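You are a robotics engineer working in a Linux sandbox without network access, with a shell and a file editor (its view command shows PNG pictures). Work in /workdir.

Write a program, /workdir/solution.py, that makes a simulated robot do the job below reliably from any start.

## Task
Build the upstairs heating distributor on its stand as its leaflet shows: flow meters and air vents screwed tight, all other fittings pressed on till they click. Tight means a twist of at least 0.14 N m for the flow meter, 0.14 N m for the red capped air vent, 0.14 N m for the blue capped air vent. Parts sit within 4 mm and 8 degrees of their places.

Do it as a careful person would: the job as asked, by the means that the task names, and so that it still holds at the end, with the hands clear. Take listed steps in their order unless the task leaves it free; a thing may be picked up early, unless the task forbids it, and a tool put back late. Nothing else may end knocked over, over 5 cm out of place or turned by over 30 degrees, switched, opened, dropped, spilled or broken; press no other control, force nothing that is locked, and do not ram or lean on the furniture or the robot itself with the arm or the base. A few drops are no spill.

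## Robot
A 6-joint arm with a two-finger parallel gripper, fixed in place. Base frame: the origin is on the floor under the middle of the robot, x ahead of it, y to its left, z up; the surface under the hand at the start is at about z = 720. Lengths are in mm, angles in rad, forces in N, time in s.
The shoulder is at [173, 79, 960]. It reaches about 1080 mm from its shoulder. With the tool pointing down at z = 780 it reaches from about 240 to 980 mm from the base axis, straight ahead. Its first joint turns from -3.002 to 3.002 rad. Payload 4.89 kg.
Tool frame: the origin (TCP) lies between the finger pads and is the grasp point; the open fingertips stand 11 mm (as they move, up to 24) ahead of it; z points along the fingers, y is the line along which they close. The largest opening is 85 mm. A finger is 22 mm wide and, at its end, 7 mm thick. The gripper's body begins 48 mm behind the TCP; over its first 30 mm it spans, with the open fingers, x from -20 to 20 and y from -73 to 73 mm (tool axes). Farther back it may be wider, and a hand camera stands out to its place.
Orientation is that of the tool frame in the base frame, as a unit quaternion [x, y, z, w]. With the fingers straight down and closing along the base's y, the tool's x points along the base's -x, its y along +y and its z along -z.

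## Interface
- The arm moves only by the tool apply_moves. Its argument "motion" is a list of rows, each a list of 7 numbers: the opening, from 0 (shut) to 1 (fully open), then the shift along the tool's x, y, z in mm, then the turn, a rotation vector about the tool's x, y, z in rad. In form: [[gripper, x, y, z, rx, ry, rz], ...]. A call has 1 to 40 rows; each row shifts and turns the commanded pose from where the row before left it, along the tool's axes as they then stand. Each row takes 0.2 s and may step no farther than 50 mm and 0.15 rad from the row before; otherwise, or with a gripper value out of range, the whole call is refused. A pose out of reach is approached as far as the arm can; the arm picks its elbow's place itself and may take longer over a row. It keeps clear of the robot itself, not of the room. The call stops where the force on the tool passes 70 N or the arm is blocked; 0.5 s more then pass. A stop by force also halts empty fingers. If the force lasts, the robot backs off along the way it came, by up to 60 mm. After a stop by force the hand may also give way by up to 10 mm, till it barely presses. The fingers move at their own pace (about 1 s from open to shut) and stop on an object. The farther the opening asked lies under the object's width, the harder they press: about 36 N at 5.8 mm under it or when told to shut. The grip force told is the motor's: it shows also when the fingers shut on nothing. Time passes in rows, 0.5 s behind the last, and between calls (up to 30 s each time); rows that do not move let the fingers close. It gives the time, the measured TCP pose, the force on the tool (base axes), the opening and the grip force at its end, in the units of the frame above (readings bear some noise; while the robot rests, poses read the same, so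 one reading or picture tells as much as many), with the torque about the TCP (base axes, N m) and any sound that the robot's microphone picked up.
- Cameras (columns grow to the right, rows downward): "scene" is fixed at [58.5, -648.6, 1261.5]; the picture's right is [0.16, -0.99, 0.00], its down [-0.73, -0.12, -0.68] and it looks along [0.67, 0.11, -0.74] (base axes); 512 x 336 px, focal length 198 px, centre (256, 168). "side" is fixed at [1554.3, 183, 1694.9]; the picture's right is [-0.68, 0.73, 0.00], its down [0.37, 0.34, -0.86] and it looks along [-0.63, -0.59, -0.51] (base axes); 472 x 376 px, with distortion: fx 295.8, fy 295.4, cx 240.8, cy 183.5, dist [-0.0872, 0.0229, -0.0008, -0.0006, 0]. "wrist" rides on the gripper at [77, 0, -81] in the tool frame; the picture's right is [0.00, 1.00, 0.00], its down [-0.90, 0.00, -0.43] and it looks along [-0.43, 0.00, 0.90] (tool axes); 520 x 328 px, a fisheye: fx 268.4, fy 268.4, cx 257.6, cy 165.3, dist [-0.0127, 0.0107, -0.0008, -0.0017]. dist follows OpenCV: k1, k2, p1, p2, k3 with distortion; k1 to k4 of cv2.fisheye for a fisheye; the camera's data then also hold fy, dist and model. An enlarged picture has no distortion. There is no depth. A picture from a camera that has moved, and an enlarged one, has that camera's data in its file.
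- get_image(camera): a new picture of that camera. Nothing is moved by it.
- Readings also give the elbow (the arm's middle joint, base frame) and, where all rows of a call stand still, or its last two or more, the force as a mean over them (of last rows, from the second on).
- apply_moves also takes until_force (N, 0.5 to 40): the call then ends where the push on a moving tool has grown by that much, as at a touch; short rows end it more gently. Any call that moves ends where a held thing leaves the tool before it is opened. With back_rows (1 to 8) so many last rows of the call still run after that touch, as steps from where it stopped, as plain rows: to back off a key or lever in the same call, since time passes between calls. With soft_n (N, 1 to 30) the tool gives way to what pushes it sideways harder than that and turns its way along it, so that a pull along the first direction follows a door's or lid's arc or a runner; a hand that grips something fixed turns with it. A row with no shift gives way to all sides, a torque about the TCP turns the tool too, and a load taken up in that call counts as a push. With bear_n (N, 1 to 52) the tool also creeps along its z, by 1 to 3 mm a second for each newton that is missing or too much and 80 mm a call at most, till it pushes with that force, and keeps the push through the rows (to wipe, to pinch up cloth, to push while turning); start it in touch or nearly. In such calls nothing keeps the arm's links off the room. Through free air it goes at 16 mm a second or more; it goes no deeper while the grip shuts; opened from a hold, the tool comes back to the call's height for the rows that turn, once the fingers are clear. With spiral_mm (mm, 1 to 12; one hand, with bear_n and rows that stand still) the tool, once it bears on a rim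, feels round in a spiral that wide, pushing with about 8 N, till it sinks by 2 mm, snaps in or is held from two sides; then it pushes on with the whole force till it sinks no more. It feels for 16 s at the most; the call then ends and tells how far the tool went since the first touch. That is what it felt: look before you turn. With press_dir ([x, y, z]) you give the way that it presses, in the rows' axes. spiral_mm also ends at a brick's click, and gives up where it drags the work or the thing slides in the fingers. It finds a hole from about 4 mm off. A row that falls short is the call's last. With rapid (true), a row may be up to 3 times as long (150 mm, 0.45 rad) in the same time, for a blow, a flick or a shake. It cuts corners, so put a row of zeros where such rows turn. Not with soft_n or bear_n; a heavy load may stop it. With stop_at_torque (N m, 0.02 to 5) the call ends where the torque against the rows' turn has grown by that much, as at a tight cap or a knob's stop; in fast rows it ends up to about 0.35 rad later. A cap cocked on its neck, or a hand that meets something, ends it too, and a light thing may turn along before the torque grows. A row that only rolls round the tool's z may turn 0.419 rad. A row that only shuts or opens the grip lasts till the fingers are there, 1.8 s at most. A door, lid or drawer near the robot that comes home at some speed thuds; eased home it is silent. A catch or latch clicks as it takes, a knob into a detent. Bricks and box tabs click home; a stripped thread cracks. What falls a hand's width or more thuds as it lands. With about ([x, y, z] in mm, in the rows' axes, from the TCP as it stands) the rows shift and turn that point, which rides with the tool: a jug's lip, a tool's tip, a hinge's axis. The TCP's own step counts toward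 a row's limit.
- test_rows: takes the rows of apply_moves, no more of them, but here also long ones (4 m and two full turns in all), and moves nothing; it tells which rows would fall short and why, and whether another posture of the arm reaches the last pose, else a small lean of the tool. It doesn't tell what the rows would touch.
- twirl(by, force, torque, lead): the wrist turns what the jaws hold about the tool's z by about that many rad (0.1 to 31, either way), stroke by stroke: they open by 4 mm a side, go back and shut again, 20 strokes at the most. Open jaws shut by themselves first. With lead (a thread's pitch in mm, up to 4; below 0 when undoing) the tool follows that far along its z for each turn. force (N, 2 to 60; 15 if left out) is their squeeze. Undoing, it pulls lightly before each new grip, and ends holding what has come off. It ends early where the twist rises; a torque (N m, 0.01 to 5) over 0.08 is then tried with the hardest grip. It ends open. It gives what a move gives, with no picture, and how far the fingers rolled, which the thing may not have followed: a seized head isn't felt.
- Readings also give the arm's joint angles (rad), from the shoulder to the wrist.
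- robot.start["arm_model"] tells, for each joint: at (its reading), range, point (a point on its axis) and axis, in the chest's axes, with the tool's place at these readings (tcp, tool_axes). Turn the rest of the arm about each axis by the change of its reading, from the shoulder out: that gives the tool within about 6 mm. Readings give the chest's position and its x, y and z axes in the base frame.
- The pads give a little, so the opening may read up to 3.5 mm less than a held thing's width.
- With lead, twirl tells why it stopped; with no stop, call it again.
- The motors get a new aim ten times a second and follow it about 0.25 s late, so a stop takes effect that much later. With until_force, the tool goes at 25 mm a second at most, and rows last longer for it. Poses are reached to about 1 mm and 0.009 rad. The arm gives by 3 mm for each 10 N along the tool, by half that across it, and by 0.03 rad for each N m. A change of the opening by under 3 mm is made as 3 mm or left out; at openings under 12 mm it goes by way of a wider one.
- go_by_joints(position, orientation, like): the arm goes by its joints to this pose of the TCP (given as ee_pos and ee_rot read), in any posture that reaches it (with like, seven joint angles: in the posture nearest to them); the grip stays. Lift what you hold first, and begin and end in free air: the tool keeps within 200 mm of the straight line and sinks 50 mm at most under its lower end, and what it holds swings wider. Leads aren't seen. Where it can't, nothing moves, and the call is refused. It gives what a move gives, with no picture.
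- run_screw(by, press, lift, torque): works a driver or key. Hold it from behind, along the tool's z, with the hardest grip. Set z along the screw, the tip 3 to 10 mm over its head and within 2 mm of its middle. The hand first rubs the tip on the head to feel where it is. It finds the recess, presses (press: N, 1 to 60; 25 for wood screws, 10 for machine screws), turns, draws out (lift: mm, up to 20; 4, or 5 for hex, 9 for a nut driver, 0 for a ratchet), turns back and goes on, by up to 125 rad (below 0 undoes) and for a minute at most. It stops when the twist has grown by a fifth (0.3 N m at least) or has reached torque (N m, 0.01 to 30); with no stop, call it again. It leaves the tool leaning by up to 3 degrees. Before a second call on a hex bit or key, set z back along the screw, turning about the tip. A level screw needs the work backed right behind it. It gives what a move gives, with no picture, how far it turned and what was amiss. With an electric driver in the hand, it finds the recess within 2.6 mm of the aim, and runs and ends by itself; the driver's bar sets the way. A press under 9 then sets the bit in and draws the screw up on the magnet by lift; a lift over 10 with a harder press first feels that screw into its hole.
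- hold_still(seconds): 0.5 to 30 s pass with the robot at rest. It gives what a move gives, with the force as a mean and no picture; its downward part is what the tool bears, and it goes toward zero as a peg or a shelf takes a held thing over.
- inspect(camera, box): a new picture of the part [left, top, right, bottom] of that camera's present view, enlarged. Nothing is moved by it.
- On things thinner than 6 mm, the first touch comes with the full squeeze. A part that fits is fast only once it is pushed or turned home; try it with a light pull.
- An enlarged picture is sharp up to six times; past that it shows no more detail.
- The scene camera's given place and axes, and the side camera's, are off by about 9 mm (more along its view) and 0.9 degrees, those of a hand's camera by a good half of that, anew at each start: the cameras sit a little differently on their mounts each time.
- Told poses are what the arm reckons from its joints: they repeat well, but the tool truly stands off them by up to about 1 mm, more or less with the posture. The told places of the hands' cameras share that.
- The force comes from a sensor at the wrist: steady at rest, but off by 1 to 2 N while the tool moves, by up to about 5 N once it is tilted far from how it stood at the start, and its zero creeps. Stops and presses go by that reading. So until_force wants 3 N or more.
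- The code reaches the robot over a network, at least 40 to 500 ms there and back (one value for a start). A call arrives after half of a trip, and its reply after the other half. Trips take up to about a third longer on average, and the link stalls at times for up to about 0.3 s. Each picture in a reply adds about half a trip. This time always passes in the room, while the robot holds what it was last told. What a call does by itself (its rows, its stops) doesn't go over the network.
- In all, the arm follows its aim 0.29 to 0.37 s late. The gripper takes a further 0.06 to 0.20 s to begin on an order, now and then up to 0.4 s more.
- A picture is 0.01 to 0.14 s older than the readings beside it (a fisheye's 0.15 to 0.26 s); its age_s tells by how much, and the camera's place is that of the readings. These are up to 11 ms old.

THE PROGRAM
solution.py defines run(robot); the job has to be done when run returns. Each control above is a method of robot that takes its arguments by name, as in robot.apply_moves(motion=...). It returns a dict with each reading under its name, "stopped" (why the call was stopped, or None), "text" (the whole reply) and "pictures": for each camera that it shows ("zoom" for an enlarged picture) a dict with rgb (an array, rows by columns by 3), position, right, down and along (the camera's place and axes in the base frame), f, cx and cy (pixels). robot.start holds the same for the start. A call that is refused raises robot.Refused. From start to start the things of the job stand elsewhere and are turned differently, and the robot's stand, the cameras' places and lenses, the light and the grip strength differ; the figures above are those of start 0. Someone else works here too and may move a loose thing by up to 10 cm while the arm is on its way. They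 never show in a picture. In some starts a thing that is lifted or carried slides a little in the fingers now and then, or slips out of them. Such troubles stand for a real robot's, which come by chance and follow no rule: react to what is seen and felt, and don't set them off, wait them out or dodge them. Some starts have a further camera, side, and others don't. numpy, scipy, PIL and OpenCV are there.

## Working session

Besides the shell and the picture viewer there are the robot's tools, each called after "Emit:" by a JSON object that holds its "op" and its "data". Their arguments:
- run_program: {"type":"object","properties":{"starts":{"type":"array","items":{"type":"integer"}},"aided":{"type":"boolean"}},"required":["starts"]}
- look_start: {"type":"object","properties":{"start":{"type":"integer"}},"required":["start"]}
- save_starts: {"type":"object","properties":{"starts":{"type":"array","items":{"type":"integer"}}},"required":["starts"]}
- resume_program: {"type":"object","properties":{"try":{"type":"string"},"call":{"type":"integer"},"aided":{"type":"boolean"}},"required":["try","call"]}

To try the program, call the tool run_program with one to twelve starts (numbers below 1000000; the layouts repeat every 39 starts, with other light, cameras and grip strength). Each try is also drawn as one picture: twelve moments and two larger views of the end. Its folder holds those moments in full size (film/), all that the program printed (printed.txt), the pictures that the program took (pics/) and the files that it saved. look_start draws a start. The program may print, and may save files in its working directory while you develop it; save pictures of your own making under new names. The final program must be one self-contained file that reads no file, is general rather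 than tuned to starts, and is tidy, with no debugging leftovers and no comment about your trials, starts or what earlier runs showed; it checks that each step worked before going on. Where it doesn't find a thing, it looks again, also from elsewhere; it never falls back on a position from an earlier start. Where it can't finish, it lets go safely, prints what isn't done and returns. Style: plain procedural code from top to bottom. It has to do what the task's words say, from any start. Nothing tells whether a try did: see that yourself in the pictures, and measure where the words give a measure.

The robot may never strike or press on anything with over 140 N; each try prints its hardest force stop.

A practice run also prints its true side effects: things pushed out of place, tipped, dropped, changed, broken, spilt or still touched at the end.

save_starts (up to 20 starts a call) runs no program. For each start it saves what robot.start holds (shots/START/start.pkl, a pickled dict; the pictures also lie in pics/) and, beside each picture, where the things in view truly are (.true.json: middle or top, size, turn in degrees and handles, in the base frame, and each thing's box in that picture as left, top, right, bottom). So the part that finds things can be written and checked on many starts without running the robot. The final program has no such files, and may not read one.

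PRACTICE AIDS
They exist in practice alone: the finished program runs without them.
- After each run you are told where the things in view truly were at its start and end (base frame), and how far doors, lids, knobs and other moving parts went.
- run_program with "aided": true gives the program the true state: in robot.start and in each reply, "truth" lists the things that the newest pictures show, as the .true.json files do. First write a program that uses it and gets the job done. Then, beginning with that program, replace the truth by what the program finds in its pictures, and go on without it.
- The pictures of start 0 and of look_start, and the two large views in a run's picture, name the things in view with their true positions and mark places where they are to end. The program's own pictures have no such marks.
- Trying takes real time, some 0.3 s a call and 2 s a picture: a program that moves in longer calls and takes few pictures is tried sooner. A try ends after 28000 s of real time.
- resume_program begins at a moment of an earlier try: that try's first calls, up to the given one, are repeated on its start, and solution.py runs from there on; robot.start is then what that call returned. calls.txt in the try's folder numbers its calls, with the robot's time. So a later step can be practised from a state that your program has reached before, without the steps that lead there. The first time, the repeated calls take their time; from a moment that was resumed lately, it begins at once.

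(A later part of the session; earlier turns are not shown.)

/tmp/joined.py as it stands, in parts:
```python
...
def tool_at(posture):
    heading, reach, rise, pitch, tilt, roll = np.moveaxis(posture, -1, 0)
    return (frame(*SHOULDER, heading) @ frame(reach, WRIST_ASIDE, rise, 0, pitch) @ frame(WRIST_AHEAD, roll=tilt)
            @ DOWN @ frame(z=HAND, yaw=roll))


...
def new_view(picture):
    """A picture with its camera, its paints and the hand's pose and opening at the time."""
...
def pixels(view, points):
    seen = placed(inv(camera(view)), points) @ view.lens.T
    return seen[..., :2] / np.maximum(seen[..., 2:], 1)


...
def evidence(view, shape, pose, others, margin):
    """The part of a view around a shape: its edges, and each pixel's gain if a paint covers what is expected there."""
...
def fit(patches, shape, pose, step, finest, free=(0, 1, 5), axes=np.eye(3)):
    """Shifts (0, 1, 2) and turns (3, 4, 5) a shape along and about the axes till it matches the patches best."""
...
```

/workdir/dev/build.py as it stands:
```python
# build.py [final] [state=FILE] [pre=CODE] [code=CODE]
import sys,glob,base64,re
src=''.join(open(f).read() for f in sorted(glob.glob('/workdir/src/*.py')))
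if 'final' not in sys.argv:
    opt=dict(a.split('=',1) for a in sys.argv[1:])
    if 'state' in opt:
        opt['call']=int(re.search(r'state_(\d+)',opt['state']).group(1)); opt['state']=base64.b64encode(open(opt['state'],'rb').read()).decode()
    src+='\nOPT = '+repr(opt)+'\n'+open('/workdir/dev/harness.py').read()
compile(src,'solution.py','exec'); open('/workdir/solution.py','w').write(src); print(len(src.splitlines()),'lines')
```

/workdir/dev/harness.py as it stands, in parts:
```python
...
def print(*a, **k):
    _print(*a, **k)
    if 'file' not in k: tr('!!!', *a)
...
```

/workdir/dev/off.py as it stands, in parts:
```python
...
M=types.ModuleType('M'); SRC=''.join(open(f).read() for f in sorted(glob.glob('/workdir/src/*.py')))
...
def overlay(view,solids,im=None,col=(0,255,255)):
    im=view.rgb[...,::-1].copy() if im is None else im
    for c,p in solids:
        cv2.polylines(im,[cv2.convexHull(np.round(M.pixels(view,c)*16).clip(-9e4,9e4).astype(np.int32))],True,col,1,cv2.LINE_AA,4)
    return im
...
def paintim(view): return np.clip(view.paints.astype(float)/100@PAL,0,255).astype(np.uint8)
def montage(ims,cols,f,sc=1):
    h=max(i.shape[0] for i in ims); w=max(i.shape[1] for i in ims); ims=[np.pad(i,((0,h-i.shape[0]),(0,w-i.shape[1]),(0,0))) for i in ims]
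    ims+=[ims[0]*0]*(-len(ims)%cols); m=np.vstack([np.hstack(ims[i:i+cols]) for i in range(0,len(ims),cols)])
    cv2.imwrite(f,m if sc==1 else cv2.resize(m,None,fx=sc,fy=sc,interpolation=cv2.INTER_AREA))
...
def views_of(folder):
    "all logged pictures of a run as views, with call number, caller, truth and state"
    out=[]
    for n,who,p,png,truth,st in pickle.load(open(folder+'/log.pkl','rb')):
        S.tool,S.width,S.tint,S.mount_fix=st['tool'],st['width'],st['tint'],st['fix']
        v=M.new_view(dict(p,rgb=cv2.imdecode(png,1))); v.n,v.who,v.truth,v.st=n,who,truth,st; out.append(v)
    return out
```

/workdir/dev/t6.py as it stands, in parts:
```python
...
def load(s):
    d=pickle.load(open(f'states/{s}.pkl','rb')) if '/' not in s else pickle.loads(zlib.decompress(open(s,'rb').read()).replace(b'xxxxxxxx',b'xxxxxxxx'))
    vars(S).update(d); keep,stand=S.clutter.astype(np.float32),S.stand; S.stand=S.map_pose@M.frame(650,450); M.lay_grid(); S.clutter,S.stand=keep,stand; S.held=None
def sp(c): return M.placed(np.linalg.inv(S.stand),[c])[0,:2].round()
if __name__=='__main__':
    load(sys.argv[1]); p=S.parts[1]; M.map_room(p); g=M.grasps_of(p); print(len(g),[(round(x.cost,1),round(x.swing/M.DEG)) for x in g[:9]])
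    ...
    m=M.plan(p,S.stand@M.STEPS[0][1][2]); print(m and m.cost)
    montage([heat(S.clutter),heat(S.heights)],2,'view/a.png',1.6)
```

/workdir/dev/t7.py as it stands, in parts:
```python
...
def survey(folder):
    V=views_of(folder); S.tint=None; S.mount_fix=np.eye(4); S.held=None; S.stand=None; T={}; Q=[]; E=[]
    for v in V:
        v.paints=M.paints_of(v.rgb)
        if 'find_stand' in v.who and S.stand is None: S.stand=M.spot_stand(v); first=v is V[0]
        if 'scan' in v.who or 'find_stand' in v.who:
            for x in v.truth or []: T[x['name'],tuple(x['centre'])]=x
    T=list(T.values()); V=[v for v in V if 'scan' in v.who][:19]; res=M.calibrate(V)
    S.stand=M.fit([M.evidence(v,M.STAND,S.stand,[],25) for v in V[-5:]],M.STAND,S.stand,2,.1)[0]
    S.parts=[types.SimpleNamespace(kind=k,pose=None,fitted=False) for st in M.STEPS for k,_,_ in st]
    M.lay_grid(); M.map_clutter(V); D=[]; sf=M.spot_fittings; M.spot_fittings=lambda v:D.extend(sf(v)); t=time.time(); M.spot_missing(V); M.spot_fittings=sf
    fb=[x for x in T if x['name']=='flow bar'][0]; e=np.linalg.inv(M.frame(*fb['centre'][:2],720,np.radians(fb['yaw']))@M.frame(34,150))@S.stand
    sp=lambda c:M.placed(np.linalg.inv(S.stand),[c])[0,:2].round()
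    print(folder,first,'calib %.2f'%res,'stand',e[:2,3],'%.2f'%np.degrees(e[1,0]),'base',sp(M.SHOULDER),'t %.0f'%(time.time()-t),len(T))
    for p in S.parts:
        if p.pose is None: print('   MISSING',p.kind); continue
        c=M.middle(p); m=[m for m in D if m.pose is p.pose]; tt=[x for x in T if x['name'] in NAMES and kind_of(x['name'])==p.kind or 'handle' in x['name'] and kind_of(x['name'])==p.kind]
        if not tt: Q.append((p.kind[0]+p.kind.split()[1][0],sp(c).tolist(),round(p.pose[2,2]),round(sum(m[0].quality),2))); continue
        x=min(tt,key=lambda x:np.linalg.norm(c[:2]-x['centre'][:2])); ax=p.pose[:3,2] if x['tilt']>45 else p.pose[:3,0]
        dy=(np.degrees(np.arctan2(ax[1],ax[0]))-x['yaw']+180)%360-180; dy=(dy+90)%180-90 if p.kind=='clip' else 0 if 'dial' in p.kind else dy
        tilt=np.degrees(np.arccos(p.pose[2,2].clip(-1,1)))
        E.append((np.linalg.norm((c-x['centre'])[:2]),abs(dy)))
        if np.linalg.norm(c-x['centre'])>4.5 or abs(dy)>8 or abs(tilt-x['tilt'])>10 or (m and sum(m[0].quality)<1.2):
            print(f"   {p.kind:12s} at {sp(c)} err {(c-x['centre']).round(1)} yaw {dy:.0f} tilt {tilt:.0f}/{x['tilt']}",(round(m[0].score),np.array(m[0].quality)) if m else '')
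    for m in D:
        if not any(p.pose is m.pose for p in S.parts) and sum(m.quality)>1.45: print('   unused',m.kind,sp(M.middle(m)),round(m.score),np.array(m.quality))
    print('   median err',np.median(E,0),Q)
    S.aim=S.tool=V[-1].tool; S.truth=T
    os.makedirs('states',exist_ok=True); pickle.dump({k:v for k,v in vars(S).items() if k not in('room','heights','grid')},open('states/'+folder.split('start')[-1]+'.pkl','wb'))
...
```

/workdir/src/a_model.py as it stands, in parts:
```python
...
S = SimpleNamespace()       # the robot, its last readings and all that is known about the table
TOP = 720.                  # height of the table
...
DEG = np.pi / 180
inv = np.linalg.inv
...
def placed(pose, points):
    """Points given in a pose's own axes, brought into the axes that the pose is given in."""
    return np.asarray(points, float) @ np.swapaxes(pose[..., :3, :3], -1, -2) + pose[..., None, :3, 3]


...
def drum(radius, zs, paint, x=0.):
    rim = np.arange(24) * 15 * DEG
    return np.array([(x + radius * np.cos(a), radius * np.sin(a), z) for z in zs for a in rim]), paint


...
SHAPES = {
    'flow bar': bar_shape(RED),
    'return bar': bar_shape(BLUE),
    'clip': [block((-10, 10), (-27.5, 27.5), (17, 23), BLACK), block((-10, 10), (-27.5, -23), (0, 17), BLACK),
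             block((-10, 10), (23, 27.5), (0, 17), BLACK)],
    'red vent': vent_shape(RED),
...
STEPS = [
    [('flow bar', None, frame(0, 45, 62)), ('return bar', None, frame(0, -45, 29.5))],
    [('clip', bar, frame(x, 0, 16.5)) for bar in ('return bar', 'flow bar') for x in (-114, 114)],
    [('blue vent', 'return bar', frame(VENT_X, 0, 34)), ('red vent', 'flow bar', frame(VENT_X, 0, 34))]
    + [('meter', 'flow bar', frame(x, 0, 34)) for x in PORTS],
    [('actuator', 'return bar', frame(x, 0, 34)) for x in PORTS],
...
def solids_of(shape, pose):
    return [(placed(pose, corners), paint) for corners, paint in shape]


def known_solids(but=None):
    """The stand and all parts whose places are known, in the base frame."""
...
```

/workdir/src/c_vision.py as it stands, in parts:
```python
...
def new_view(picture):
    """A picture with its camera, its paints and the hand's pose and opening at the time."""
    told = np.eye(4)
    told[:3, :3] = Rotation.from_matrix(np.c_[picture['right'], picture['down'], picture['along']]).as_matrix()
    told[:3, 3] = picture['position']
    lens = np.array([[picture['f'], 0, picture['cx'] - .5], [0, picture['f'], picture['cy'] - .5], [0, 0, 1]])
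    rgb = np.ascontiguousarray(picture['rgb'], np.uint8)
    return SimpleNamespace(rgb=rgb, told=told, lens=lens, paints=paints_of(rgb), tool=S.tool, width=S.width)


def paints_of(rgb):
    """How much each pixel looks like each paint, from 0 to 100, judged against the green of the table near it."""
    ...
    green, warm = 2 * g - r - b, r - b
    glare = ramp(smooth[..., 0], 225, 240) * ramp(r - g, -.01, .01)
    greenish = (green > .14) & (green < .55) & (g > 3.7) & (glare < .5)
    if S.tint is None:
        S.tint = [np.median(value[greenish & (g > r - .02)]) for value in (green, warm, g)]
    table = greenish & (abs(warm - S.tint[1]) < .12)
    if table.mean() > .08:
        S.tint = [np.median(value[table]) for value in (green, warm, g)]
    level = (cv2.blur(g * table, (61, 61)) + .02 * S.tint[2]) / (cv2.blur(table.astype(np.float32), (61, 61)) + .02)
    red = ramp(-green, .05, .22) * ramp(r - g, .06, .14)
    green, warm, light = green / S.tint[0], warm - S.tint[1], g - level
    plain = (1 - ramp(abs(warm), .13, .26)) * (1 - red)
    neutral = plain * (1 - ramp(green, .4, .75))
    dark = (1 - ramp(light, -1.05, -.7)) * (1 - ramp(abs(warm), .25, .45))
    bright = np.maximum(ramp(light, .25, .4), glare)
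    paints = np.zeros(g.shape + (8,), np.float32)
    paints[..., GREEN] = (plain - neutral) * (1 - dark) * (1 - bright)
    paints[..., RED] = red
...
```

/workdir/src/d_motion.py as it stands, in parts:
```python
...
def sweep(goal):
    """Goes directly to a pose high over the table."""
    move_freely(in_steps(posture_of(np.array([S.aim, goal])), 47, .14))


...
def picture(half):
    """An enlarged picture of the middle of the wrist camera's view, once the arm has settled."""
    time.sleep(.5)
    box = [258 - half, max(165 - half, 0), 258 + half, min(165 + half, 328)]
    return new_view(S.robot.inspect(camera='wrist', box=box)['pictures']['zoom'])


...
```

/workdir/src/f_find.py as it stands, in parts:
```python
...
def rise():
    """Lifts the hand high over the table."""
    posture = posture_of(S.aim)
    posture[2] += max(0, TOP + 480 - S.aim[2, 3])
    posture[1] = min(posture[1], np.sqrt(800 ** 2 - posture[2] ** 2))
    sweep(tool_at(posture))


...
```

```bash
cd /workdir && python dev/tv.py runs/017_start9 | sed 's/stopped in row 3: it sank.*//' | cut -c1-190
```

```text
= 43 flow bar
  45 flow bar final c3.0 w 32 9 sw0 from [-32. -150.9] to [-0. 45.] ^0.3 w32.0 | hand [2.4 0.4 0.5] yaw 45.0/45 tilt 0/0 ^5.1 ^-2.0
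= 58 return bar
  60 return bar final c0.2 w 32 16 sw0 from [-34.5 -211.] to [-0. -45.] ^-1.6 w32.0 | hand [-1.1 0.4 4.] yaw 45.0/45 tilt 0/0 ^0.1
  bar 0.65[-0.8 44.5 62.] flow bar: [0.3 0.2 -3.5]
  bar 0.64[0.6 -43.6 29.5] return bar: [1. -1.4 -4.]
= 79 clip
  81 clip final c2.1 w 55 16 sw0 from [-369.2 -62.4] to [-113.4 -44.9] ^-0.2 w54.4 | hand [-0.5 0.2 -0.6] yaw 46.0/-134 tilt 0/0 heard: snap ^-5.7
= 91 clip | rc97 FALSE  [0.4 -1. -0.5] yaw 48.0 vs -131 tilt 0 vs 0 | rc103 FALSE  [0.4 -1.2 -0.5] yaw 48.0 vs -131 tilt 0 vs 0 | rc109 FALSE  [0.3 -1.2 -0.5] yaw 48.0 vs -131 tilt 0 vs 0 | 
  115 !!! a clip could not be put on
= 115 clip | rc121 FALSE  [0.3 -0.9 -0.5] yaw 48.0 vs -133 tilt 0 vs 0 | rc127 FALSE  [0.8 -1.2 -0.5] yaw 48.0 vs -132 tilt 0 vs 0 | rc133 FALSE  [0.9 -1.5 -0.5] yaw 48.0 vs -131 tilt 0 vs 0
  139 !!! a clip could not be put on
= 139 clip | rc145 FALSE  [-0.6 -0.2 -0.5] yaw 48.0 vs -131 tilt 0 vs 0 | rc151 FALSE  [0.5 -1.1 -0.5] yaw 48.0 vs -132 tilt 0 vs 0 | rc157 FALSE  [0.8 -1. -0.5] yaw 48.0 vs -131 tilt 0 vs 0
  163 !!! a clip could not be put on
  bar 0.65[-0.8 43.9 62.] flow bar: [0.1 0.4 -3.5]
  bar 0.66[0.6 -44.5 29.5] return bar: [0.3 -0.7 -4.]
= 171 blue vent
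  173 blue vent to spot c9.9 w 30 16 sw60 from [-297.8 -110.2] to [-360. -70.] ^-0.2 w29.6 | hand [1. -0.1 -0.1] yaw -180.0/-0 tilt 1/0 ^-1.2
  185 blue vent final c0.0 w 30 16 sw0 from [-360.4 -70.4] to [157.6 -42.3] ^-0.2 w29.6 | hand [-0.7 -0.5 -0.8] yaw -142.0/31 tilt 0/0 ^12.6 spiral29.6  [1.2, -2.8, -6.7] 
     195 twirl z821.644.8 fingers rolled: 18.5 strokes: 8 stopped: the twist at the wrist rose to the torque asked for
= 198 red vent
  200 red vent to spot c5.2 w 30 16 sw45 from [383.6 -22.9] to [260. 170.] ^0.2 w29.6 | hand [-0.5 0.1 0.4] yaw -61.0/120 tilt 1/0 ^-0.2
  212 red vent final c0.0 w 30 16 sw0 from [260.2 170.9] to [156.2 44.2] ^-0.4 w29.6 | hand [0.4 0.2 -0.6] yaw -74.0/120 tilt 0/0 ^6.3
     221 twirl z855.544.8 fingers rolled: 18.692 strokes: 8 stopped: the twist at the wrist rose to the torque asked for
= 224 meter
  226 meter to spot c23.2 w 26 16 sw68 from [301.5 -221.1] to [375.4 -78.6] ^0.1 w25.6 | hand [1.1 -0.1 1.1] yaw 109.0/126 tilt 91/90 ^-0.0
  238 meter to spot c4.1 w 26 16 sw38 from [382.7 -51.4] to [260. 170.] ^0.2 w25.2 | hand [0.5 -0.5 0.4] yaw -50.0/120 tilt 1/0 ^0.7
  250 meter final c0.0 w 26 16 sw0 from [261.4 169.8] to [-75.8 43.8] ^0.3 w25.6 [255 take/back_off LEFT]
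  255 !!! Setback: the meter left the fingers.
  263 meter final c0.0 w 26 16 sw0 from [262.2 176.3] to [-75.8 43.8] ^0.3 w25.2 | hand [-0.1 -0.7 3.1] yaw -95.0/-45 tilt 0/0 ^9.8 spiral25.2  [-1.6, -0.4, -0.4] 
     273 twirl z866.437.6 fingers rolled: 16.057 strokes: 6
     274 twirl z870.522.4 fingers rolled: 2.182 strokes: 3 stopped: the twist at the wrist rose to the torque asked for
= 277 meter
  279 meter to spot c24.0 w 26 16 sw112 from [208.7 -108.8] to [283.1 152.4] ^0.5 w26.0 | hand [-0.4 -0.8 0.5] yaw 121.0/-172 tilt 91/90 ^0.2
  291 meter to spot c20.9 w 26 16 sw90 from [262.6 171.8] to [283.2 162.6] ^0.2 w25.6 | hand [0.1 -0.1 0.1] yaw 104.0/-172 tilt 91/90 ^0.1
  303 meter to spot c20.9 w 26 16 sw90 from [260.5 181.2] to [283.9 163.5] ^-0.3 w26.0 | hand [0.2 -0. 0.9] yaw 104.0/-170 tilt 91/90 ^0.3
  315 meter to spot c20.9 w 26 16 sw90 from [261.7 182.] to [284.1 163.8] ^-0.5 w25.6 | hand [-0.5 0.5 -0.1] yaw 104.0/-169 tilt 91/90 ^0.1
  325 !!! a meter could not be put on
= 325 meter
  327 meter to spot c20.8 w 26 16 sw90 from [260.5 180.4] to [284.3 164.1] ^-0.3 w25.6 [332 take/back_off LEFT]
  332 !!! Setback: the meter left the fingers.
  340 meter to spot c20.8 w 26 16 sw90 from [265.9 177.] to [283.8 163.5] ^0.1 w25.6 | hand [-0.1 -0.1 0.8] yaw 103.0/-170 tilt 91/90 ^-0.2
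  352 meter to spot c20.8 w 26 16 sw90 from [260.3 180.4] to [283.8 163.5] ^0.1 w25.6 | hand [-0.6 0.2 0.9] yaw 103.0/-170 tilt 91/90 ^-0.0
  364 meter to spot c20.8 w 26 16 sw90 from [259.9 180.6] to [283.9 163.6] ^0.1 w25.6 | hand [-0.1 0.1 0.5] yaw 104.0/-169 tilt 91/90 ^-0.0
  374 !!! a meter could not be put on
= 374 meter
  376 meter to spot c20.7 w 26 16 sw90 from [260.2 180.5] to [283.9 163.6] ^-0.0 w25.6 | hand [-0.9 0.6 0.3] yaw 104.0/-169 tilt 91/90 ^-0.1
  388 meter to spot c20.7 w 26 16 sw90 from [260.3 180.3] to [284.2 164.] ^-0.0 w25.6 | hand [-0.8 -0.6 -0.1] yaw 104.0/-169 tilt 91/90 ^-0.1
  400 meter to spot c20.7 w 26 16 sw90 from [260.3 180.1] to [284.4 164.3] ^-0.1 w25.6 | hand [-0.6 0.1 1.] yaw 105.0/-168 tilt 91/90 ^0.2
  412 meter to spot c20.7 w 26 16 sw90 from [260.2 179.6] to [284.7 164.7] ^0.3 w25.6 | hand [-0.3 -0.4 1.3] yaw 106.0/-167 tilt 91/90 ^0.0
  422 !!! a meter could not be put on
= 422 actuator
  424 actuator to spot c4.0 w 40 16 sw52 from [295.4 -110.5] to [260. -110.] ^-0.2 w40.0 | hand [0.9 0. 0.9] yaw 60.0/-120 tilt 1/0 ^-0.6
  436 actuator final c0.0 w 40 16 sw0 from [260.1 -110.1] to [-74.4 -45.6] ^-0.1 w39.2 | hand [-0.6 0.2 0.3] yaw 38.0/-134 tilt 0/0 heard: snap ^-4.8
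= 446 actuator
  448 actuator to spot c4.7 w 40 16 sw45 from [323. 89.2] to [270. 80.] ^-0.5 w40.0 | hand [-0.9 -0.4 -0.2] yaw 91.0/-90 tilt 1/0 ^-0.7
  460 actuator final c0.0 w 40 16 sw0 from [269.3 80.4] to [-24.4 -44.9] ^0.4 w39.6 | hand [-0.3 0.1 1.3] yaw 57.0/-119 tilt 0/0 heard: snap ^-4.6
= 470 actuator
  472 actuator to spot c3.3 w 40 16 sw52 from [404.5 100.9] to [340. 80.] ^0.1 w40.0 | hand [0.8 -0.5 0.2] yaw 60.0/-120 tilt 1/0 ^21.6
  480 !!! Setback: something is in the way under the actuator. | hand [-22.7 0.1 8.3] yaw 127.0/-129 tilt 89/90 ^-4.0
  492 actuator to spot c3.3 w 40 16 sw38 from [425.7 105.6] to [340. 80.] ^-0.2 w39.6 | hand [-0.9 0. 0.7] yaw 71.0/-120 tilt 2/0 ^-0.5
  504 actuator final c0.0 w 40 16 sw0 from [340.3 79.9] to [25.6 -44.2] ^-0.0 w39.6 | hand [0.6 0.6 3.3] yaw 36.0/-149 tilt 1/0 heard: snap ^-4.6
= 514 actuator
  516 actuator to spot c20.6 w 40 16 sw90 from [279.8 -11.8] to [295.5 -6.4] ^-0.3 w39.6 | hand [-2.3 0.3 -0.3] yaw -169.0/-127 tilt 91/90 ^0.0
  528 actuator to spot c20.6 w 40 16 sw90 from [266.1 -7.2] to [285.4 -6.1] ^0.5 w39.2 | hand [0.9 -0.1 0.3] yaw 151.0/-126 tilt 91/90 ^-0.2
  540 actuator to spot c20.6 w 40 16 sw90 from [260.2 -9.1] to [285.4 -6.1] ^-0.0 w39.2 | hand [-0.2 0.1 0.4] yaw 150.0/-126 tilt 91/90 ^0.2
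  552 actuator to spot c20.6 w 40 16 sw90 from [259.7 -9.2] to [285.4 -5.9] ^-0.2 w39.2 | hand [0.2 0.1 0.8] yaw 150.0/-126 tilt 91/90 ^-0.1
  562 !!! a actuator could not be put on
= 562 blue handle
  564 blue handle to spot c5.4 w 54 16 sw52 from [-403. 86.2] to [-390. 80.] ^-0.9 w54.0 ^-0.1
  576 blue handle final c1.4 w 54 16 sw0 from [-389.3 79.5] to [-209.3 -47.5] ^-0.0 w54.0 ^-5.7 ^-2.1 heard: pop 
  587 !!! Setback: the blue handle did not click. ^-5.7
  599 blue handle final c1.4 w 54 16 sw0 from [-397.2 89.1] to [-209.3 -47.5] ^-0.3 w54.0 ^-6.6 ^-1.5 spiral54.0  [3.5, -4.5, -0.3]
  610 !!! Setback: the blue handle did not click. ^-5.2
  622 blue handle final c1.4 w 54 16 sw0 from [-398.2 88.6] to [-209.3 -47.5] ^0.1 w54.0 ^-7.4 ^-1.7 spiral54.4  [4.7, -3.1, -0.5]
  633 !!! Setback: the blue handle did not click. ^-5.0
  643 !!! a blue handle could not be put on
= 643 red handle
  645 red handle to spot c25.7 w 16 16 sw105 from [-263.2 -46.3] to [-321.9 -31.9] ^-0.4 w16.8 ^-0.1
  657 red handle to spot c9.6 w 54 16 sw60 from [-321.2 -19.2] to [-320. -20.] ^-0.1 w54.0 [663 set_down/bring/travel LEFT]
  663 !!! Setback: the red handle left the fingers.
  669 !!! a red handle could not be put on
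= 669 blue dial
  671 blue dial final c0.6 w 37.5 16 sw15 from [-288.2 -224.4] to [-155.4 -46.7] ^-0.4 w37.6 ^-6.0 ^-1.3 spiral37.2  [1.8, -5.1, -4.1]
  682 !!! Setback: the blue dial did not click. ^-5.3
  694 blue dial to spot c6.8 w 37.5 16 sw52 from [-285.6 -228.9] to [-370. -60.] ^0.7 w36.8 heard: thud stopped in row 5: the held t [700 set_down/bring/travel LEFT]
  700 !!! Setback: the blue dial left the fingers.
  708 blue dial to spot c23.7 w 28 16 sw90 from [-342.3 -136.5] to [-321.8 -76.1] ^-0.8 w32.4
  712 !!! Setback: the fingers did not shut on the blue dial as they should.
  720 blue dial to spot c23.7 w 28 16 sw90 from [-343.9 -132.7] to [-321. -66.] ^-0.7 w37.6
  724 !!! Setback: the fingers did not shut on the blue dial as they should.
  730 !!! a blue dial could not be put on
= 730 red dial
  732 red dial final c0.1 w 37.5 16 sw7 from [-285. 99.1] to [-156.8 43.7] ^-0.4 w37.6 heard: snap ^-7.2
  742 !!! filled 20 t 2147.1 cpu 104 wall 2395
```

```bash
cd /workdir && grep -E "^(21[0-4]|23[1-3]|27[0]|28[3-9]|29[0-2]) " runs/017_start0/trace.txt | cut -c1-330; grep -E "^(47[89]|48[0-3]) " runs/017_start9/trace.txt | cut -c1-200; grep -h "the held t" runs/017_start*/trace.txt | cut -c1-175; cat > dev/pv.py <<'E'
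# picture viewer: pv.py folder:call,call ...  [-o overlay] [-p paints] [c=cols] [s=scale]
import sys; sys.path.insert(0,'dev')
from off import *
def get(folder,ns):
    out=[]
    for n,who,p,png,truth,st in pickle.load(open(folder+'/log.pkl','rb')):
        if ns(n,who):
            S.tool,S.width,S.tint,S.mount_fix=st['tool'],st['width'],st['tint'],st['fix']
            v=M.new_view(dict(p,rgb=cv2.imdecode(png,1))); v.n,v.who,v.truth,v.st=n,who,truth,st; out.append(v)
    return out
def restore(v):
    st=v.st; S.mount_fix,S.stand,S.tint,S.tool,S.held=st['fix'],st['stand'],st['tint'],st['tool'],None
    S.parts=[types.SimpleNamespace(kind=k,pose=p,fitted=f) for k,p,f in st['parts']]
if __name__=='__main__':
    ims=[]; o=dict(a.split('=') for a in sys.argv[1:] if '=' in a)
    for a in sys.argv[1:]:
        if ':' not in a: continue
        f,ns=a.split(':'); ns=[int(x) for x in ns.split(',')]
        for v in get('runs/'+f.replace('s','_start'),lambda n,w:n in ns):
            restore(v); im=v.rgb[...,::-1].copy()
            if '-o' in sys.argv:
                overlay(v,M.known_solids(),im)
                if v.st['held']: overlay(v,M.solids_of(M.SHAPES[v.st['held']],v.tool@v.st['hold']),im,(255,0,255))
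            cv2.putText(im,f'{f}:{v.n}',(5,20),0,.7,(255,255,0),2); ims.append(im)
            if '-p' in sys.argv: ims.append(paintim(v))
    montage(ims,int(o.get('c',3)),'view/a.png',float(o.get('s',1)))
E
OMP_NUM_THREADS=1 python dev/pv.py 017s0:211 017s4:191 017s9:479 017s0:118 017s2:103 017s9:93 s=.8
```

```text
210 take/back_off 5  t 701.4 [261.5, -536.2, 810.5] F [0.1, 0.6, 0.8] T [-0.15, -0.02, 0.03] w 25.5
211 set_down/bring/travel 18  t 706.1 [224.6, -512.5, 800.2] F [0.0, -2.1, -1.7] T [0.1, -0.1, 0.15] w 25.5
212 set_down/bring/picture picture meter: truth-belief [ 0.4  0.9 -0.2] yaw 119.0 vs -60 tilt 1 vs 0
213 set_down/lower 14 {'until_force': 4} t 709.3 [224.9, -512.3, 780.8] F [-0.5, -1.6, -1.2] T [0.12, -0.12, 0.18] w 25.5 out of reach, approached as far as the arm can: row 4 (row 4: the arm would meet the robot's body; short by 10.0 mm and 0.0 rad)
214 recover/back_off 5  t 711.2 [224.9, -512.0, 841.2] F [-0.4, -1.4, -1.5] T [0.06, -0.13, 0.12] w 25.5
231 set_down/bring/travel 18  t 764.4 [225.1, -512.9, 800.5] F [-0.7, -1.3, -1.4] T [0.07, -0.13, 0.18] w 25.5
232 set_down/bring/picture picture meter: truth-belief [ 0.   1.1 -0.1] yaw 112.0 vs -60 tilt 2 vs 0
233 set_down/lower 14 {'until_force': 4} t 767.6 [225.0, -512.9, 779.9] F [-0.8, -1.5, -0.7] T [0.15, -0.11, 0.19] w 25.5 out of reach, approached as far as the arm can: row 4 (row 4: the arm would meet the robot's body; short by 10.0 mm and 0.0 rad)
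270 take/back_off 5  t 875.3 [258.4, -531.8, 810.9] F [1.0, 1.3, 2.8] T [-0.32, 0.01, 0.1] w 18.0 stopped in row 5: the held thing left the tool; the commanded pose is now the measured one
283 take/back_off 5  t 913.2 [255.8, -528.5, 810.6] F [1.4, 1.2, 1.3] T [-0.24, 0.13, 0.12] w 25.3
284 set_down/bring/travel 18  t 918.3 [224.9, -513.7, 800.0] F [-0.4, -1.3, -0.3] T [0.14, -0.07, 0.14] w 18.5 stopped in row 18: the held thing left the tool; the commanded pose is now the measured one
285 recover/let_go/grip 1  t 919.7 [225.0, -513.7, 799.9] F [-0.5, -1.2, -0.6] T [0.11, -0.09, 0.14] w 28.4
286 recover/back_off 5  t 921.6 [224.8, -513.4, 859.7] F [0.1, -1.1, -0.7] T [0.07, -0.06, 0.06] w 28.4
287 search/look_at/travel 4  t 924.3 [211.4, -482.0, 992.4] F [-0.1, -1.1, -0.3] T [0.15, -0.02, 0.04] w 85.1
288 search/look_at/picture picture 
289 search/look_at/travel 34  t 933.2 [166.2, -462.5, 932.1] F [-0.2, -1.3, 0.4] T [0.22, 0.0, -0.01] w 85.1
290 search/look_at/picture picture 
291 recheck/look_at/travel 32  t 938.8 [154.4, -440.5, 865.4] F [-0.7, -1.0, 0.1] T [0.14, -0.1, 0.09] w 85.1 out of reach, approached as far as the arm can: row 12 (row 12: the arm would meet the robot's body; short by 2.0 mm and 0.052 rad)
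292 recover/let_go/grip 1  t 939.9 [154.3, -440.6, 865.5] F [-0.5, -1.3, -0.1] T [0.16, -0.07, 0.09] w 85.1
478 set_down/bring/travel 16  t 1475.8 [747.2, -111.7, 800.1] F [-0.6, 3.2, -2.6] T [-0.45, 0.0, 0.18] w 40.0
479 set_down/bring/picture picture actuator: truth-belief [ 0.8 -0.5  0.2] yaw 60.0 vs -120 tilt 1 vs 0
480 set_down/lower 14 {'until_force': 4} t 1479.0 [746.8, -111.2, 777.0] F [-0.3, 3.5, 0.2] T [-0.46, 0.03, 0.19] w 38.4 STOP
481 recover/back_off 5  t 1481.0 [746.5, -111.5, 837.0] F [-0.4, 3.3, -3.3] T [-0.54, 0.06, 0.15] w 38.4
482 recover/bring/travel 15  t 1485.0 [767.3, -66.3, 794.4] F [-1.4, -5.5, 0.1] T [0.59, -0.1, 0.2] w 38.4
483 recover/bring/picture picture actuator: truth-belief [-22.7   0.1   8.3] yaw 127.0 vs -129 tilt 89 vs 90
270 take/back_off 5  t 875.3 [258.4, -531.8, 810.9] F [1.0, 1.3, 2.8] T [-0.32, 0.01, 0.1] w 18.0 stopped in row 5: the held thing left the tool; the commanded pose is now the
284 set_down/bring/travel 18  t 918.3 [224.9, -513.7, 800.0] F [-0.4, -1.3, -0.3] T [0.14, -0.07, 0.14] w 18.5 stopped in row 18: the held thing left the tool; the commanded p
64 lay_in/bring/travel 6  t 160.3 [565.4, -473.5, 828.7] F [0.1, 0.3, 1.0] T [-0.01, 0.02, 0.0] w 21.4 stopped in row 6: the held thing left the tool; the commanded pose is no
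255 take/back_off 5  t 865.2 [623.7, -110.7, 820.6] F [-0.8, -0.9, 0.1] T [0.16, -0.11, -0.02] w 14.8 stopped in row 5: the held thing left the tool; the commanded pose is now
332 take/back_off 5  t 1131.4 [623.2, -102.6, 814.4] F [-0.6, -0.8, -0.1] T [0.12, -0.08, -0.02] w 16.8 stopped in row 5: the held thing left the tool; the commanded pose is n
663 set_down/bring/travel 21  t 1946.1 [336.9, -647.3, 858.7] F [-0.1, -0.7, -0.1] T [0.1, -0.07, -0.02] w 45.2 stopped in row 4: the held thing left the tool; the commanded p
700 set_down/bring/travel 17  t 2050.6 [466.1, -746.0, 829.0] F [-0.8, -2.7, 0.9] T [0.37, -0.08, 0.08] w 29.6 heard: thud stopped in row 5: the held thing left the tool; the 
```

View /workdir/view/a.png

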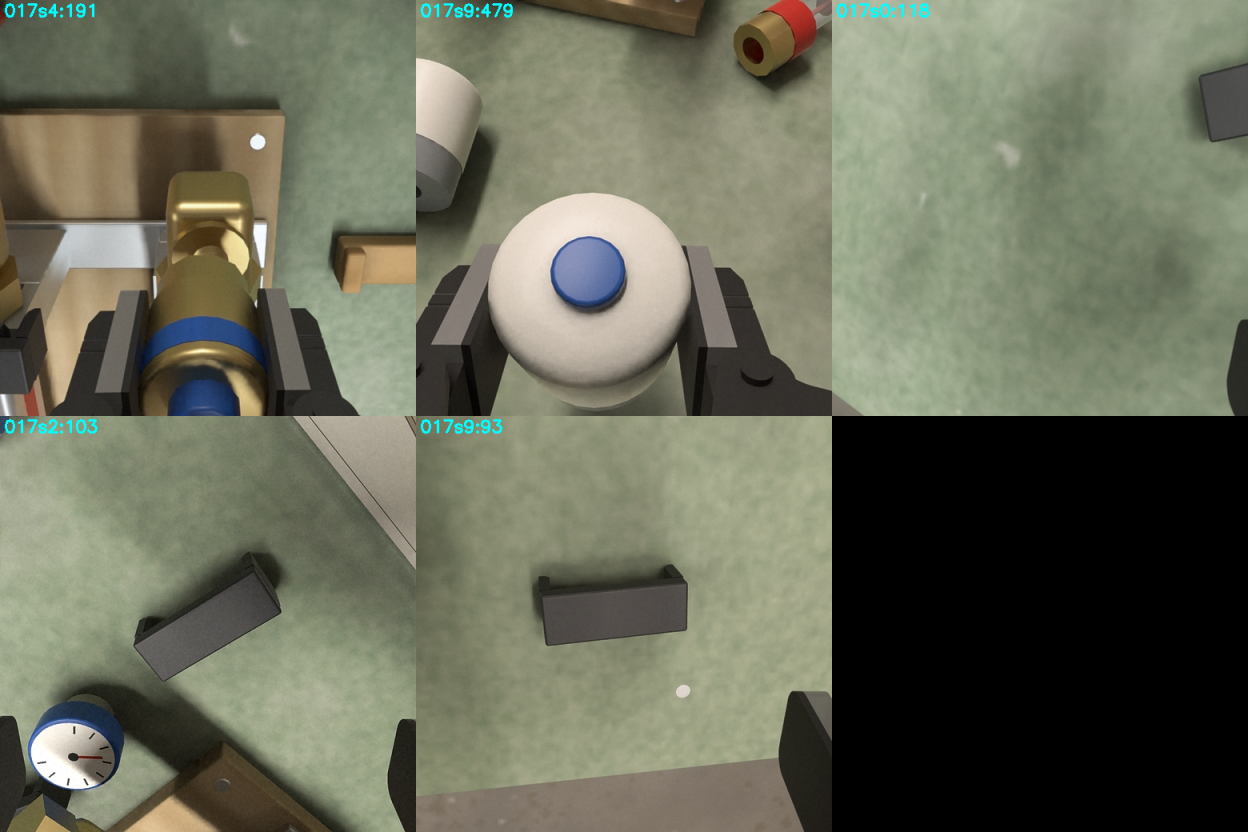

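```bash
cd /workdir && OMP_NUM_THREADS=1 python dev/pv.py 017s2:103 017s9:93 017s2:74,76 017s4:75,73 -p -o c=4 s=.7
```

```text
(no output)
```

View /workdir/view/a.png

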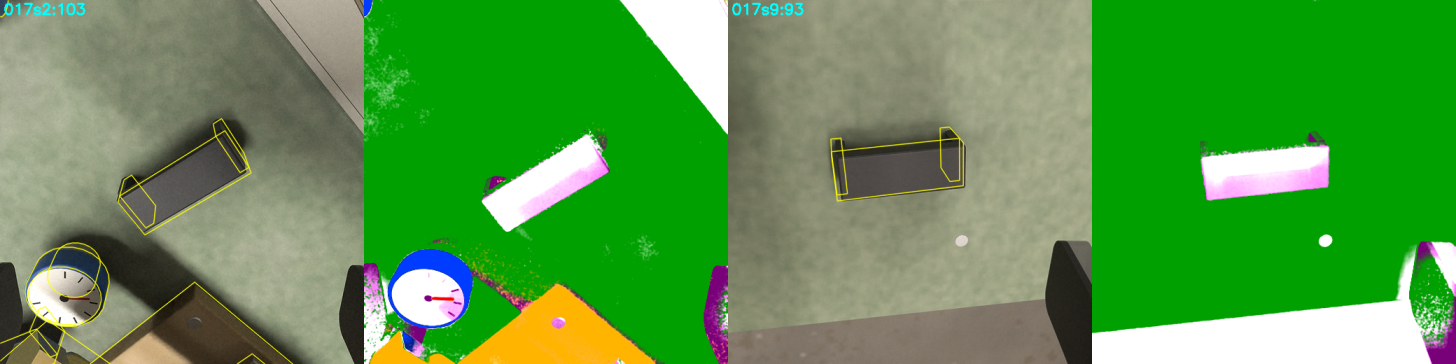

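```bash
cd /workdir && python - <<'E'
def sub(f,a,b):
    s=open(f).read(); assert a in s,(f,a); open(f,'w').write(s.replace(a,b,1))
sub('src/c_vision.py',"""    return SimpleNamespace(rgb=rgb, told=told, lens=lens, paints=paints_of(rgb), tool=S.tool, width=S.width)


def paints_of(rgb):""","""    paints = paints_of(rgb, picture['f'] / max(told[2, 3] - TOP, 100))
    return SimpleNamespace(rgb=rgb, told=told, lens=lens, paints=paints, tool=S.tool, width=S.width)


def paints_of(rgb, scale):""")
sub('src/c_vision.py',"""    level = (cv2.blur(g * table, (61, 61)) + .02 * S.tint[2]) / (cv2.blur(table.astype(np.float32), (61, 61)) + .02)
""","""    window = (int(80 * scale),) * 2
    level = (cv2.blur(g * table, window) + .02 * S.tint[2]) / (cv2.blur(table.astype(np.float32), window) + .02)
""")
sub('dev/t7.py',"v.paints=M.paints_of(v.rgb)","v.paints=M.paints_of(v.rgb,v.lens[0,0]/(v.told[2,3]-720))")
E
grep -h "measure_bar/look_at/picture" runs/017_start{2,4}/trace.txt | cut -d' ' -f1 | tr '\n' ' '; OMP_NUM_THREADS=1 python dev/pv.py 017s2:71,73,75,77 017s4:72,74,76,78 -o c=4 s=.75
```

```text
71 73 75 77 151 153 155 157 72 74 76 78 164 166 168 170 
```

View /workdir/view/a.png

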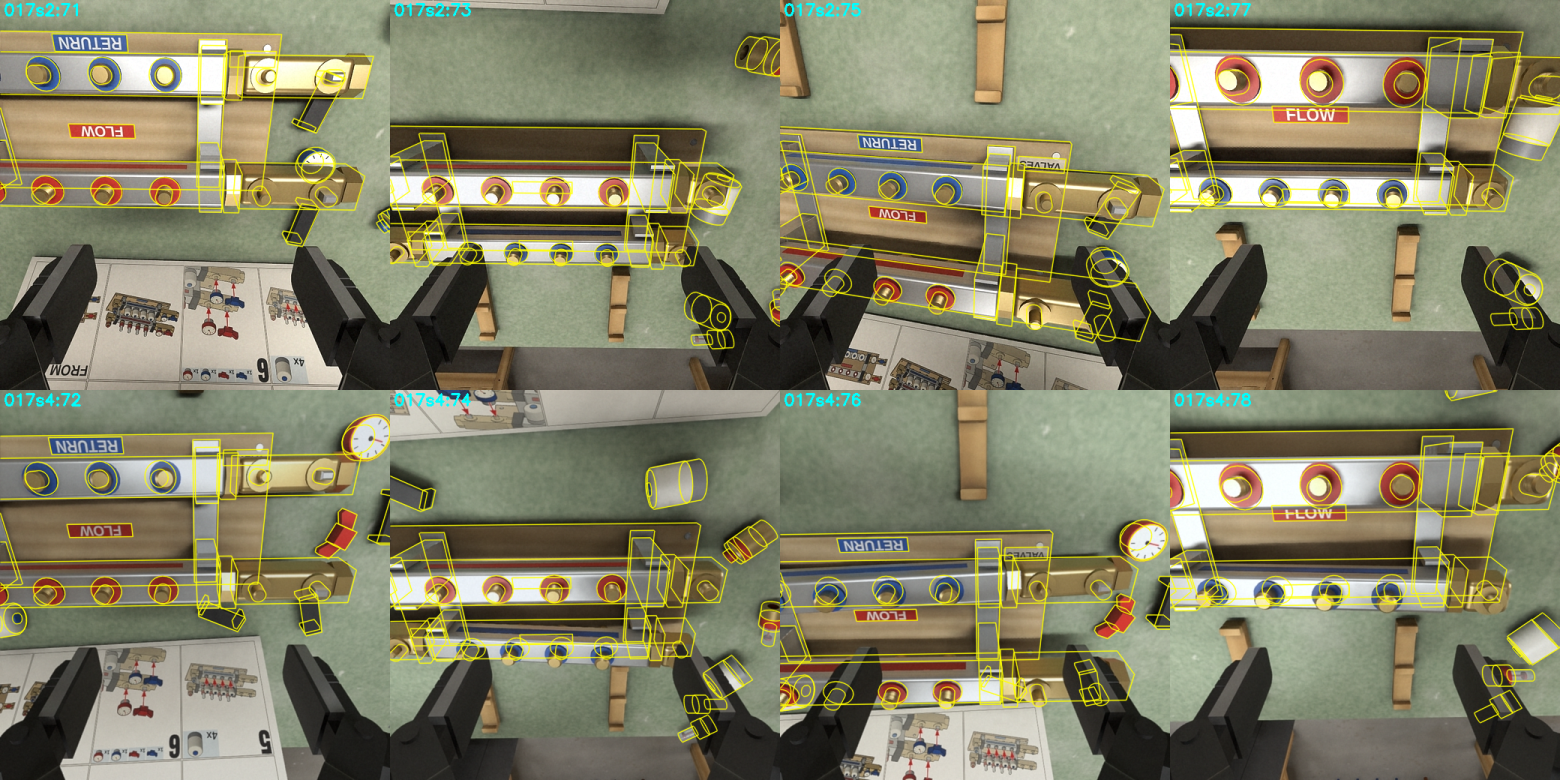

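```bash
cd /workdir && cat > dev/t8.py <<'E'
import sys; sys.path.insert(0,'dev')
from pv import *
ims=[]; E=[]
for s in (0,2,4,6,9):
    V=get(f'runs/017_start{s}',lambda n,w:'measure_bar' in w)
    for i in range(0,len(V),2):
        restore(V[i]); bar=S.parts[i//2%2]; vs=V[i:i+2]; paint=M.RED if i//2%2==0 else M.BLUE
        T=[x for v in vs for x in v.truth if x['name']==bar.kind][0]
        out=[]
        for rr,rs,z0,z1,z2 in ((13,6.5,32,34,46),(12.5,6,32,33,46)):
          shape=[M.drum(rr,(z0,z1),paint,x) for x in M.PORTS]+[M.drum(rs,(z1,z2),M.BRASS,x) for x in M.PORTS]
          p0=S.stand@M.STEPS[0][i//2%2][2]; P=[M.evidence(v,shape,p0,[],12) for v in vs]
          for free in ((0,1,5),(0,1,2,4,5)):
            p,sc=M.fit(P,shape,p0,1,.05,free,p0[:3,:3]); e=(T['centre']-M.placed(p,[(-34,0,18)])[0])@S.stand[:3,:3]; r=np.linalg.inv(p0)@p
            out.append(f"{e.round(1)} {r[2,0]*57.3:.1f} {sc:.0f}")
        print(s,bar.kind[0],r[:3,3].round(1),'%.1f'%(r[1,0]*57.3),*out,sep=' |')
        if s in(2,4) and i<4:
          for v in vs:
            im=cv2.resize(v.rgb[...,::-1],None,fx=4,fy=4,interpolation=cv2.INTER_CUBIC); w=types.SimpleNamespace(**vars(v)); w.lens=np.array([[4,0,1.5],[0,4,1.5],[0,0,1]])@v.lens
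            overlay(w,M.solids_of(shape,p),im); uv=M.pixels(w,M.placed(p,[(-50 if v is vs[0] else 50,0,38)]))[0].astype(int); ims.append(im[uv[1]-130:uv[1]+130,max(uv[0]-320,0):uv[0]+320])
montage(ims,2,'view/a.png')
E
OMP_NUM_THREADS=1 python dev/t8.py
```

```text
0 |f |[-0.   0.8  1.1] |0.4 |[1.5 1.1 0. ] 0.0 4764 |[ 1.5  0.9 -0.2] 0.0 4790 |[1.6 0.9 0. ] 0.0 4693 |[ 1.2  0.6 -0.8] 0.5 4720
0 |r |[-0.1  1.   0.4] |-0.0 |[ 2.   0.9 -0.5] 0.0 4673 |[ 2.1  0.9 -0.4] -0.4 4672 |[ 1.8  0.5 -0.5] 0.0 4349 |[ 1.8  0.4 -0.9] -0.1 4349
0 |f |[-0.5  0.4  0.2] |-0.0 |[1.5 1.  0. ] 0.0 4770 |[ 1.5  0.7 -0.8] 0.0 4796 |[1.5 0.6 0. ] 0.0 4668 |[ 1.5  0.8 -0.2] 0.0 4708
0 |r |[-0.4  0.9 -0.5] |-0.0 |[ 2.   0.9 -0.5] 0.0 4619 |[2.  0.9 0.2] -0.1 4697 |[ 1.9  0.4 -0.5] 0.0 4321 |[ 2.   0.4 -0.3] -0.6 4368
2 |f |[-1.2 -1.1  1.1] |0.1 |[-0.4 -0.1  0. ] 0.0 4876 |[-0.3  0.3 -1.1] -0.2 4999 |[-0.4  0.   0. ] 0.0 4825 |[ 0.1  0.7 -1.4] -0.5 4841
2 |r |[-0.8 -0.6 -0.1] |-0.0 |[ 0.7  0.4 -0.5] 0.0 5413 |[ 0.7  0.5 -0.9] -0.1 5448 |[ 0.7  0.2 -0.5] 0.0 4985 |[ 0.7  0.3 -0.3] 0.1 5007
2 |f |[-0.9 -1.1  1.6] |-0.1 |[-0.3  0.2  0. ] 0.0 4827 |[-0.2  0.3 -0.6] 0.1 4922 |[-0.3 -0.   0. ] 0.0 4795 |[-0.1  0.5 -1.6] 0.0 4814
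2 |r |[-0.8 -0.6  0. ] |0.1 |[ 0.7  0.3 -0.5] 0.0 5496 |[ 0.8  0.4 -1. ] 0.0 5539 |[ 0.8  0.3 -0.5] 0.0 5115 |[ 0.8  0.4 -0.4] 0.2 5127
4 |f |[-0.2 -0.2  0.3] |-0.1 |[0.7 0.9 0. ] 0.0 5052 |[ 0.8  0.9 -0.7] 0.0 5167 |[0.9 0.6 0. ] 0.0 5011 |[ 0.9  0.7 -0.4] -0.2 5045
4 |r |[-2.1  0.2 10.6] |-0.0 |[ 0.5 -0.3  7.5] 0.0 2511 |[ 0.1  0.5 -0.3] 4.6 5472 |[ 0.3 -1.   7.5] 0.0 2287 |[ 0.2  0.4 -0.2] 4.8 5136
4 |f |[ 0.1 -0.3  0.6] |0.0 |[0.7 0.4 0. ] 0.0 4982 |[ 0.7  0.8 -1.1] 0.0 5189 |[0.7 0.8 0. ] 0.0 4997 |[ 0.7  0.8 -0.6] 0.0 5112
4 |r |[-1.8 -0.3 10.1] |0.0 |[ 0.3 -0.6  7.5] 0.0 2513 |[-0.3  0.8 -0.2] 4.8 5398 |[-0.2 -1.2  7.5] 0.0 2317 |[-0.1  0.8  0.1] 4.5 5068
6 |f |[-0.8  0.   0.8] |-0.0 |[ 1.2 -0.3  0. ] 0.0 4767 |[ 1.3  0.1 -1.1] -0.1 4933 |[1.1 0.  0. ] 0.0 4811 |[ 1.3  0.  -1. ] -0.5 4903
6 |r |[-1.  -0.1  0.2] |-0.0 |[ 1.5 -0.7 -0.5] 0.0 4927 |[ 1.5 -0.6 -0.9] -0.2 4959 |[ 1.5 -0.4 -0.5] 0.0 4621 |[ 1.5 -0.4 -1.1] -0.6 4633
9 |f |[-0.7 -0.1  2.7] |0.4 |[ 0.2 -1.4  0. ] 0.0 4597 |[ 0.3 -1.1 -1.5] 0.1 4897 |[ 0.3 -1.2  0. ] 0.0 4662 |[ 0.4 -0.6 -2.4] 0.5 4830
9 |r |[0.7 0.2 0.5] |-0.0 |[-0.4 -1.2 -0.5] 0.0 4773 |[-0.2 -1.  -1.1] 0.0 4829 |[-0.2 -0.7 -0.5] 0.0 4524 |[-0.2 -0.9 -0.8] 0.4 4547
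9 |f |[-0.1  0.1  1.5] |-0.1 |[ 0.2 -0.6  0. ] 0.0 4643 |[ 0.  -0.9 -1.6] 0.0 4933 |[ 0.2 -1.1  0. ] 0.0 4737 |[-0.1 -1.  -1.1] 0.7 4863
9 |r |[0.2 0.  0.3] |-0.2 |[-0.2 -0.9 -0.5] 0.0 4751 |[-0.2 -0.7 -1.2] -0.1 4847 |[-0.2 -0.6 -0.5] 0.0 4530 |[ 0.  -0.8 -1. ] -0.4 4535
```

View /workdir/view/a.png

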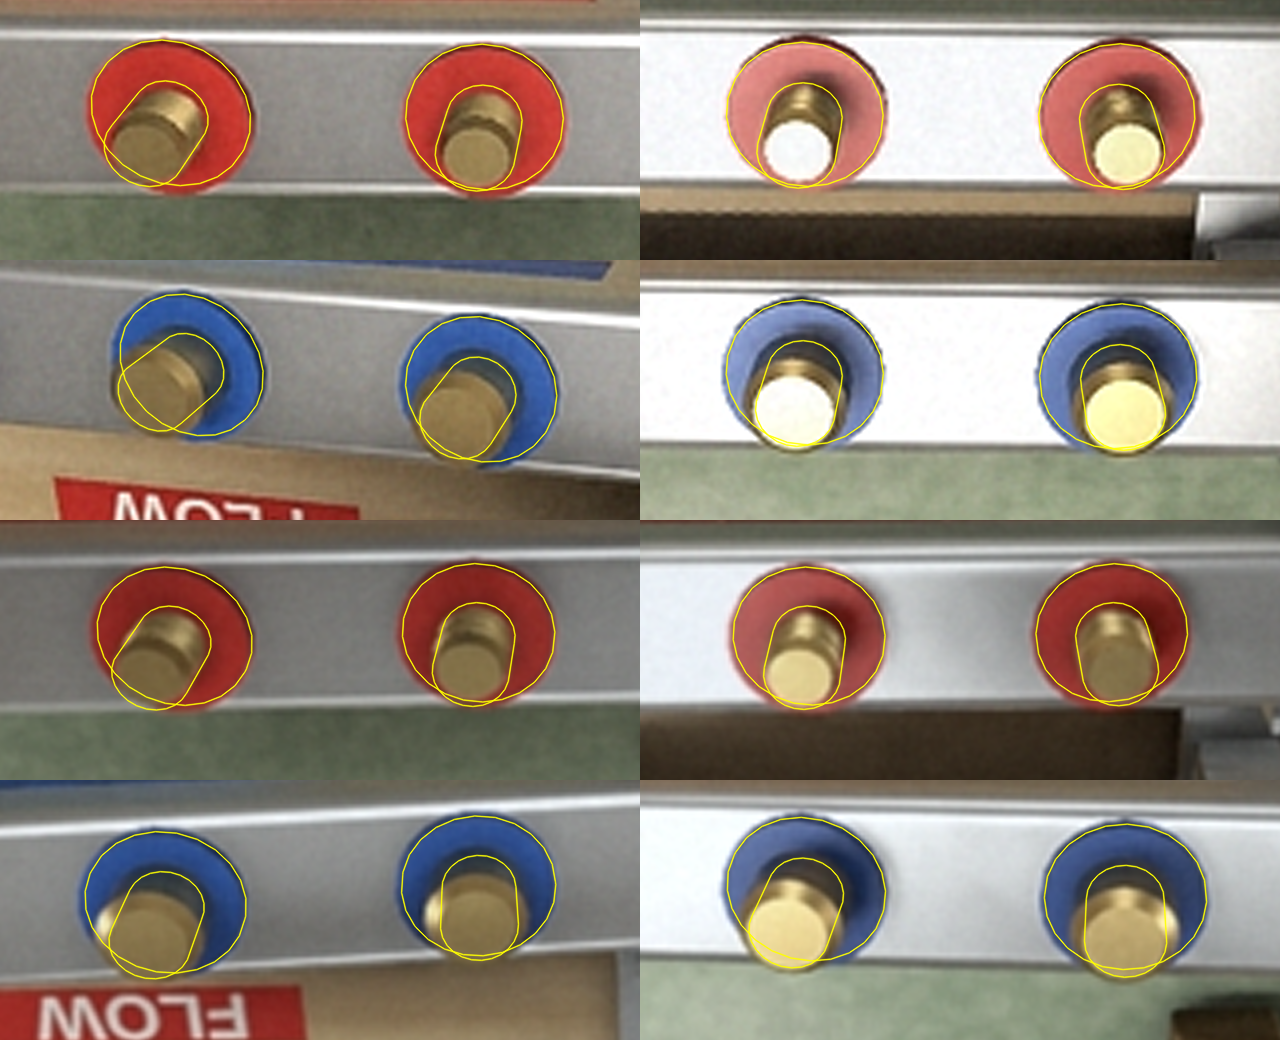

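```bash
cd /workdir && cat > /tmp/code.py <<'E'
def probe():
    import re
    rise(); R=S.robot.r; out=[]
    for heading in (-1.5,-.7,0.,.7):
      p0=np.array([heading,450,250,0,0,0.]); sweep(tool_at(p0))
      for rise_ in (-60,20,100,200,330):
        for pitch in (-65,-45,-20,0,30,60):
          for tilt in (-60,-30,0,30,60):
            ps=np.array([[heading,r,rise_,pitch*DEG,tilt*DEG,0] for r in range(500,99,-20)])
            T=np.concatenate([tool_at(np.linspace(p0,ps[0],5)[1:-1]),tool_at(ps)]); st=inv(np.concatenate([[S.aim],T[:-1]]))@T
            rows=np.c_[np.ones(len(T)),st[:,:3,3],Rotation.from_matrix(st[:,:3,:3]).as_rotvec()]
            r=R.test_rows(motion=rows.tolist()); out.append((heading,rise_,pitch,tilt,r['text']))
    pickle.dump(out,open('probe.pkl','wb'))
survey=probe; assemble=lambda:0
E
python dev/build.py pre="$(cat /tmp/code.py)"
```

```text
1341 lines
```

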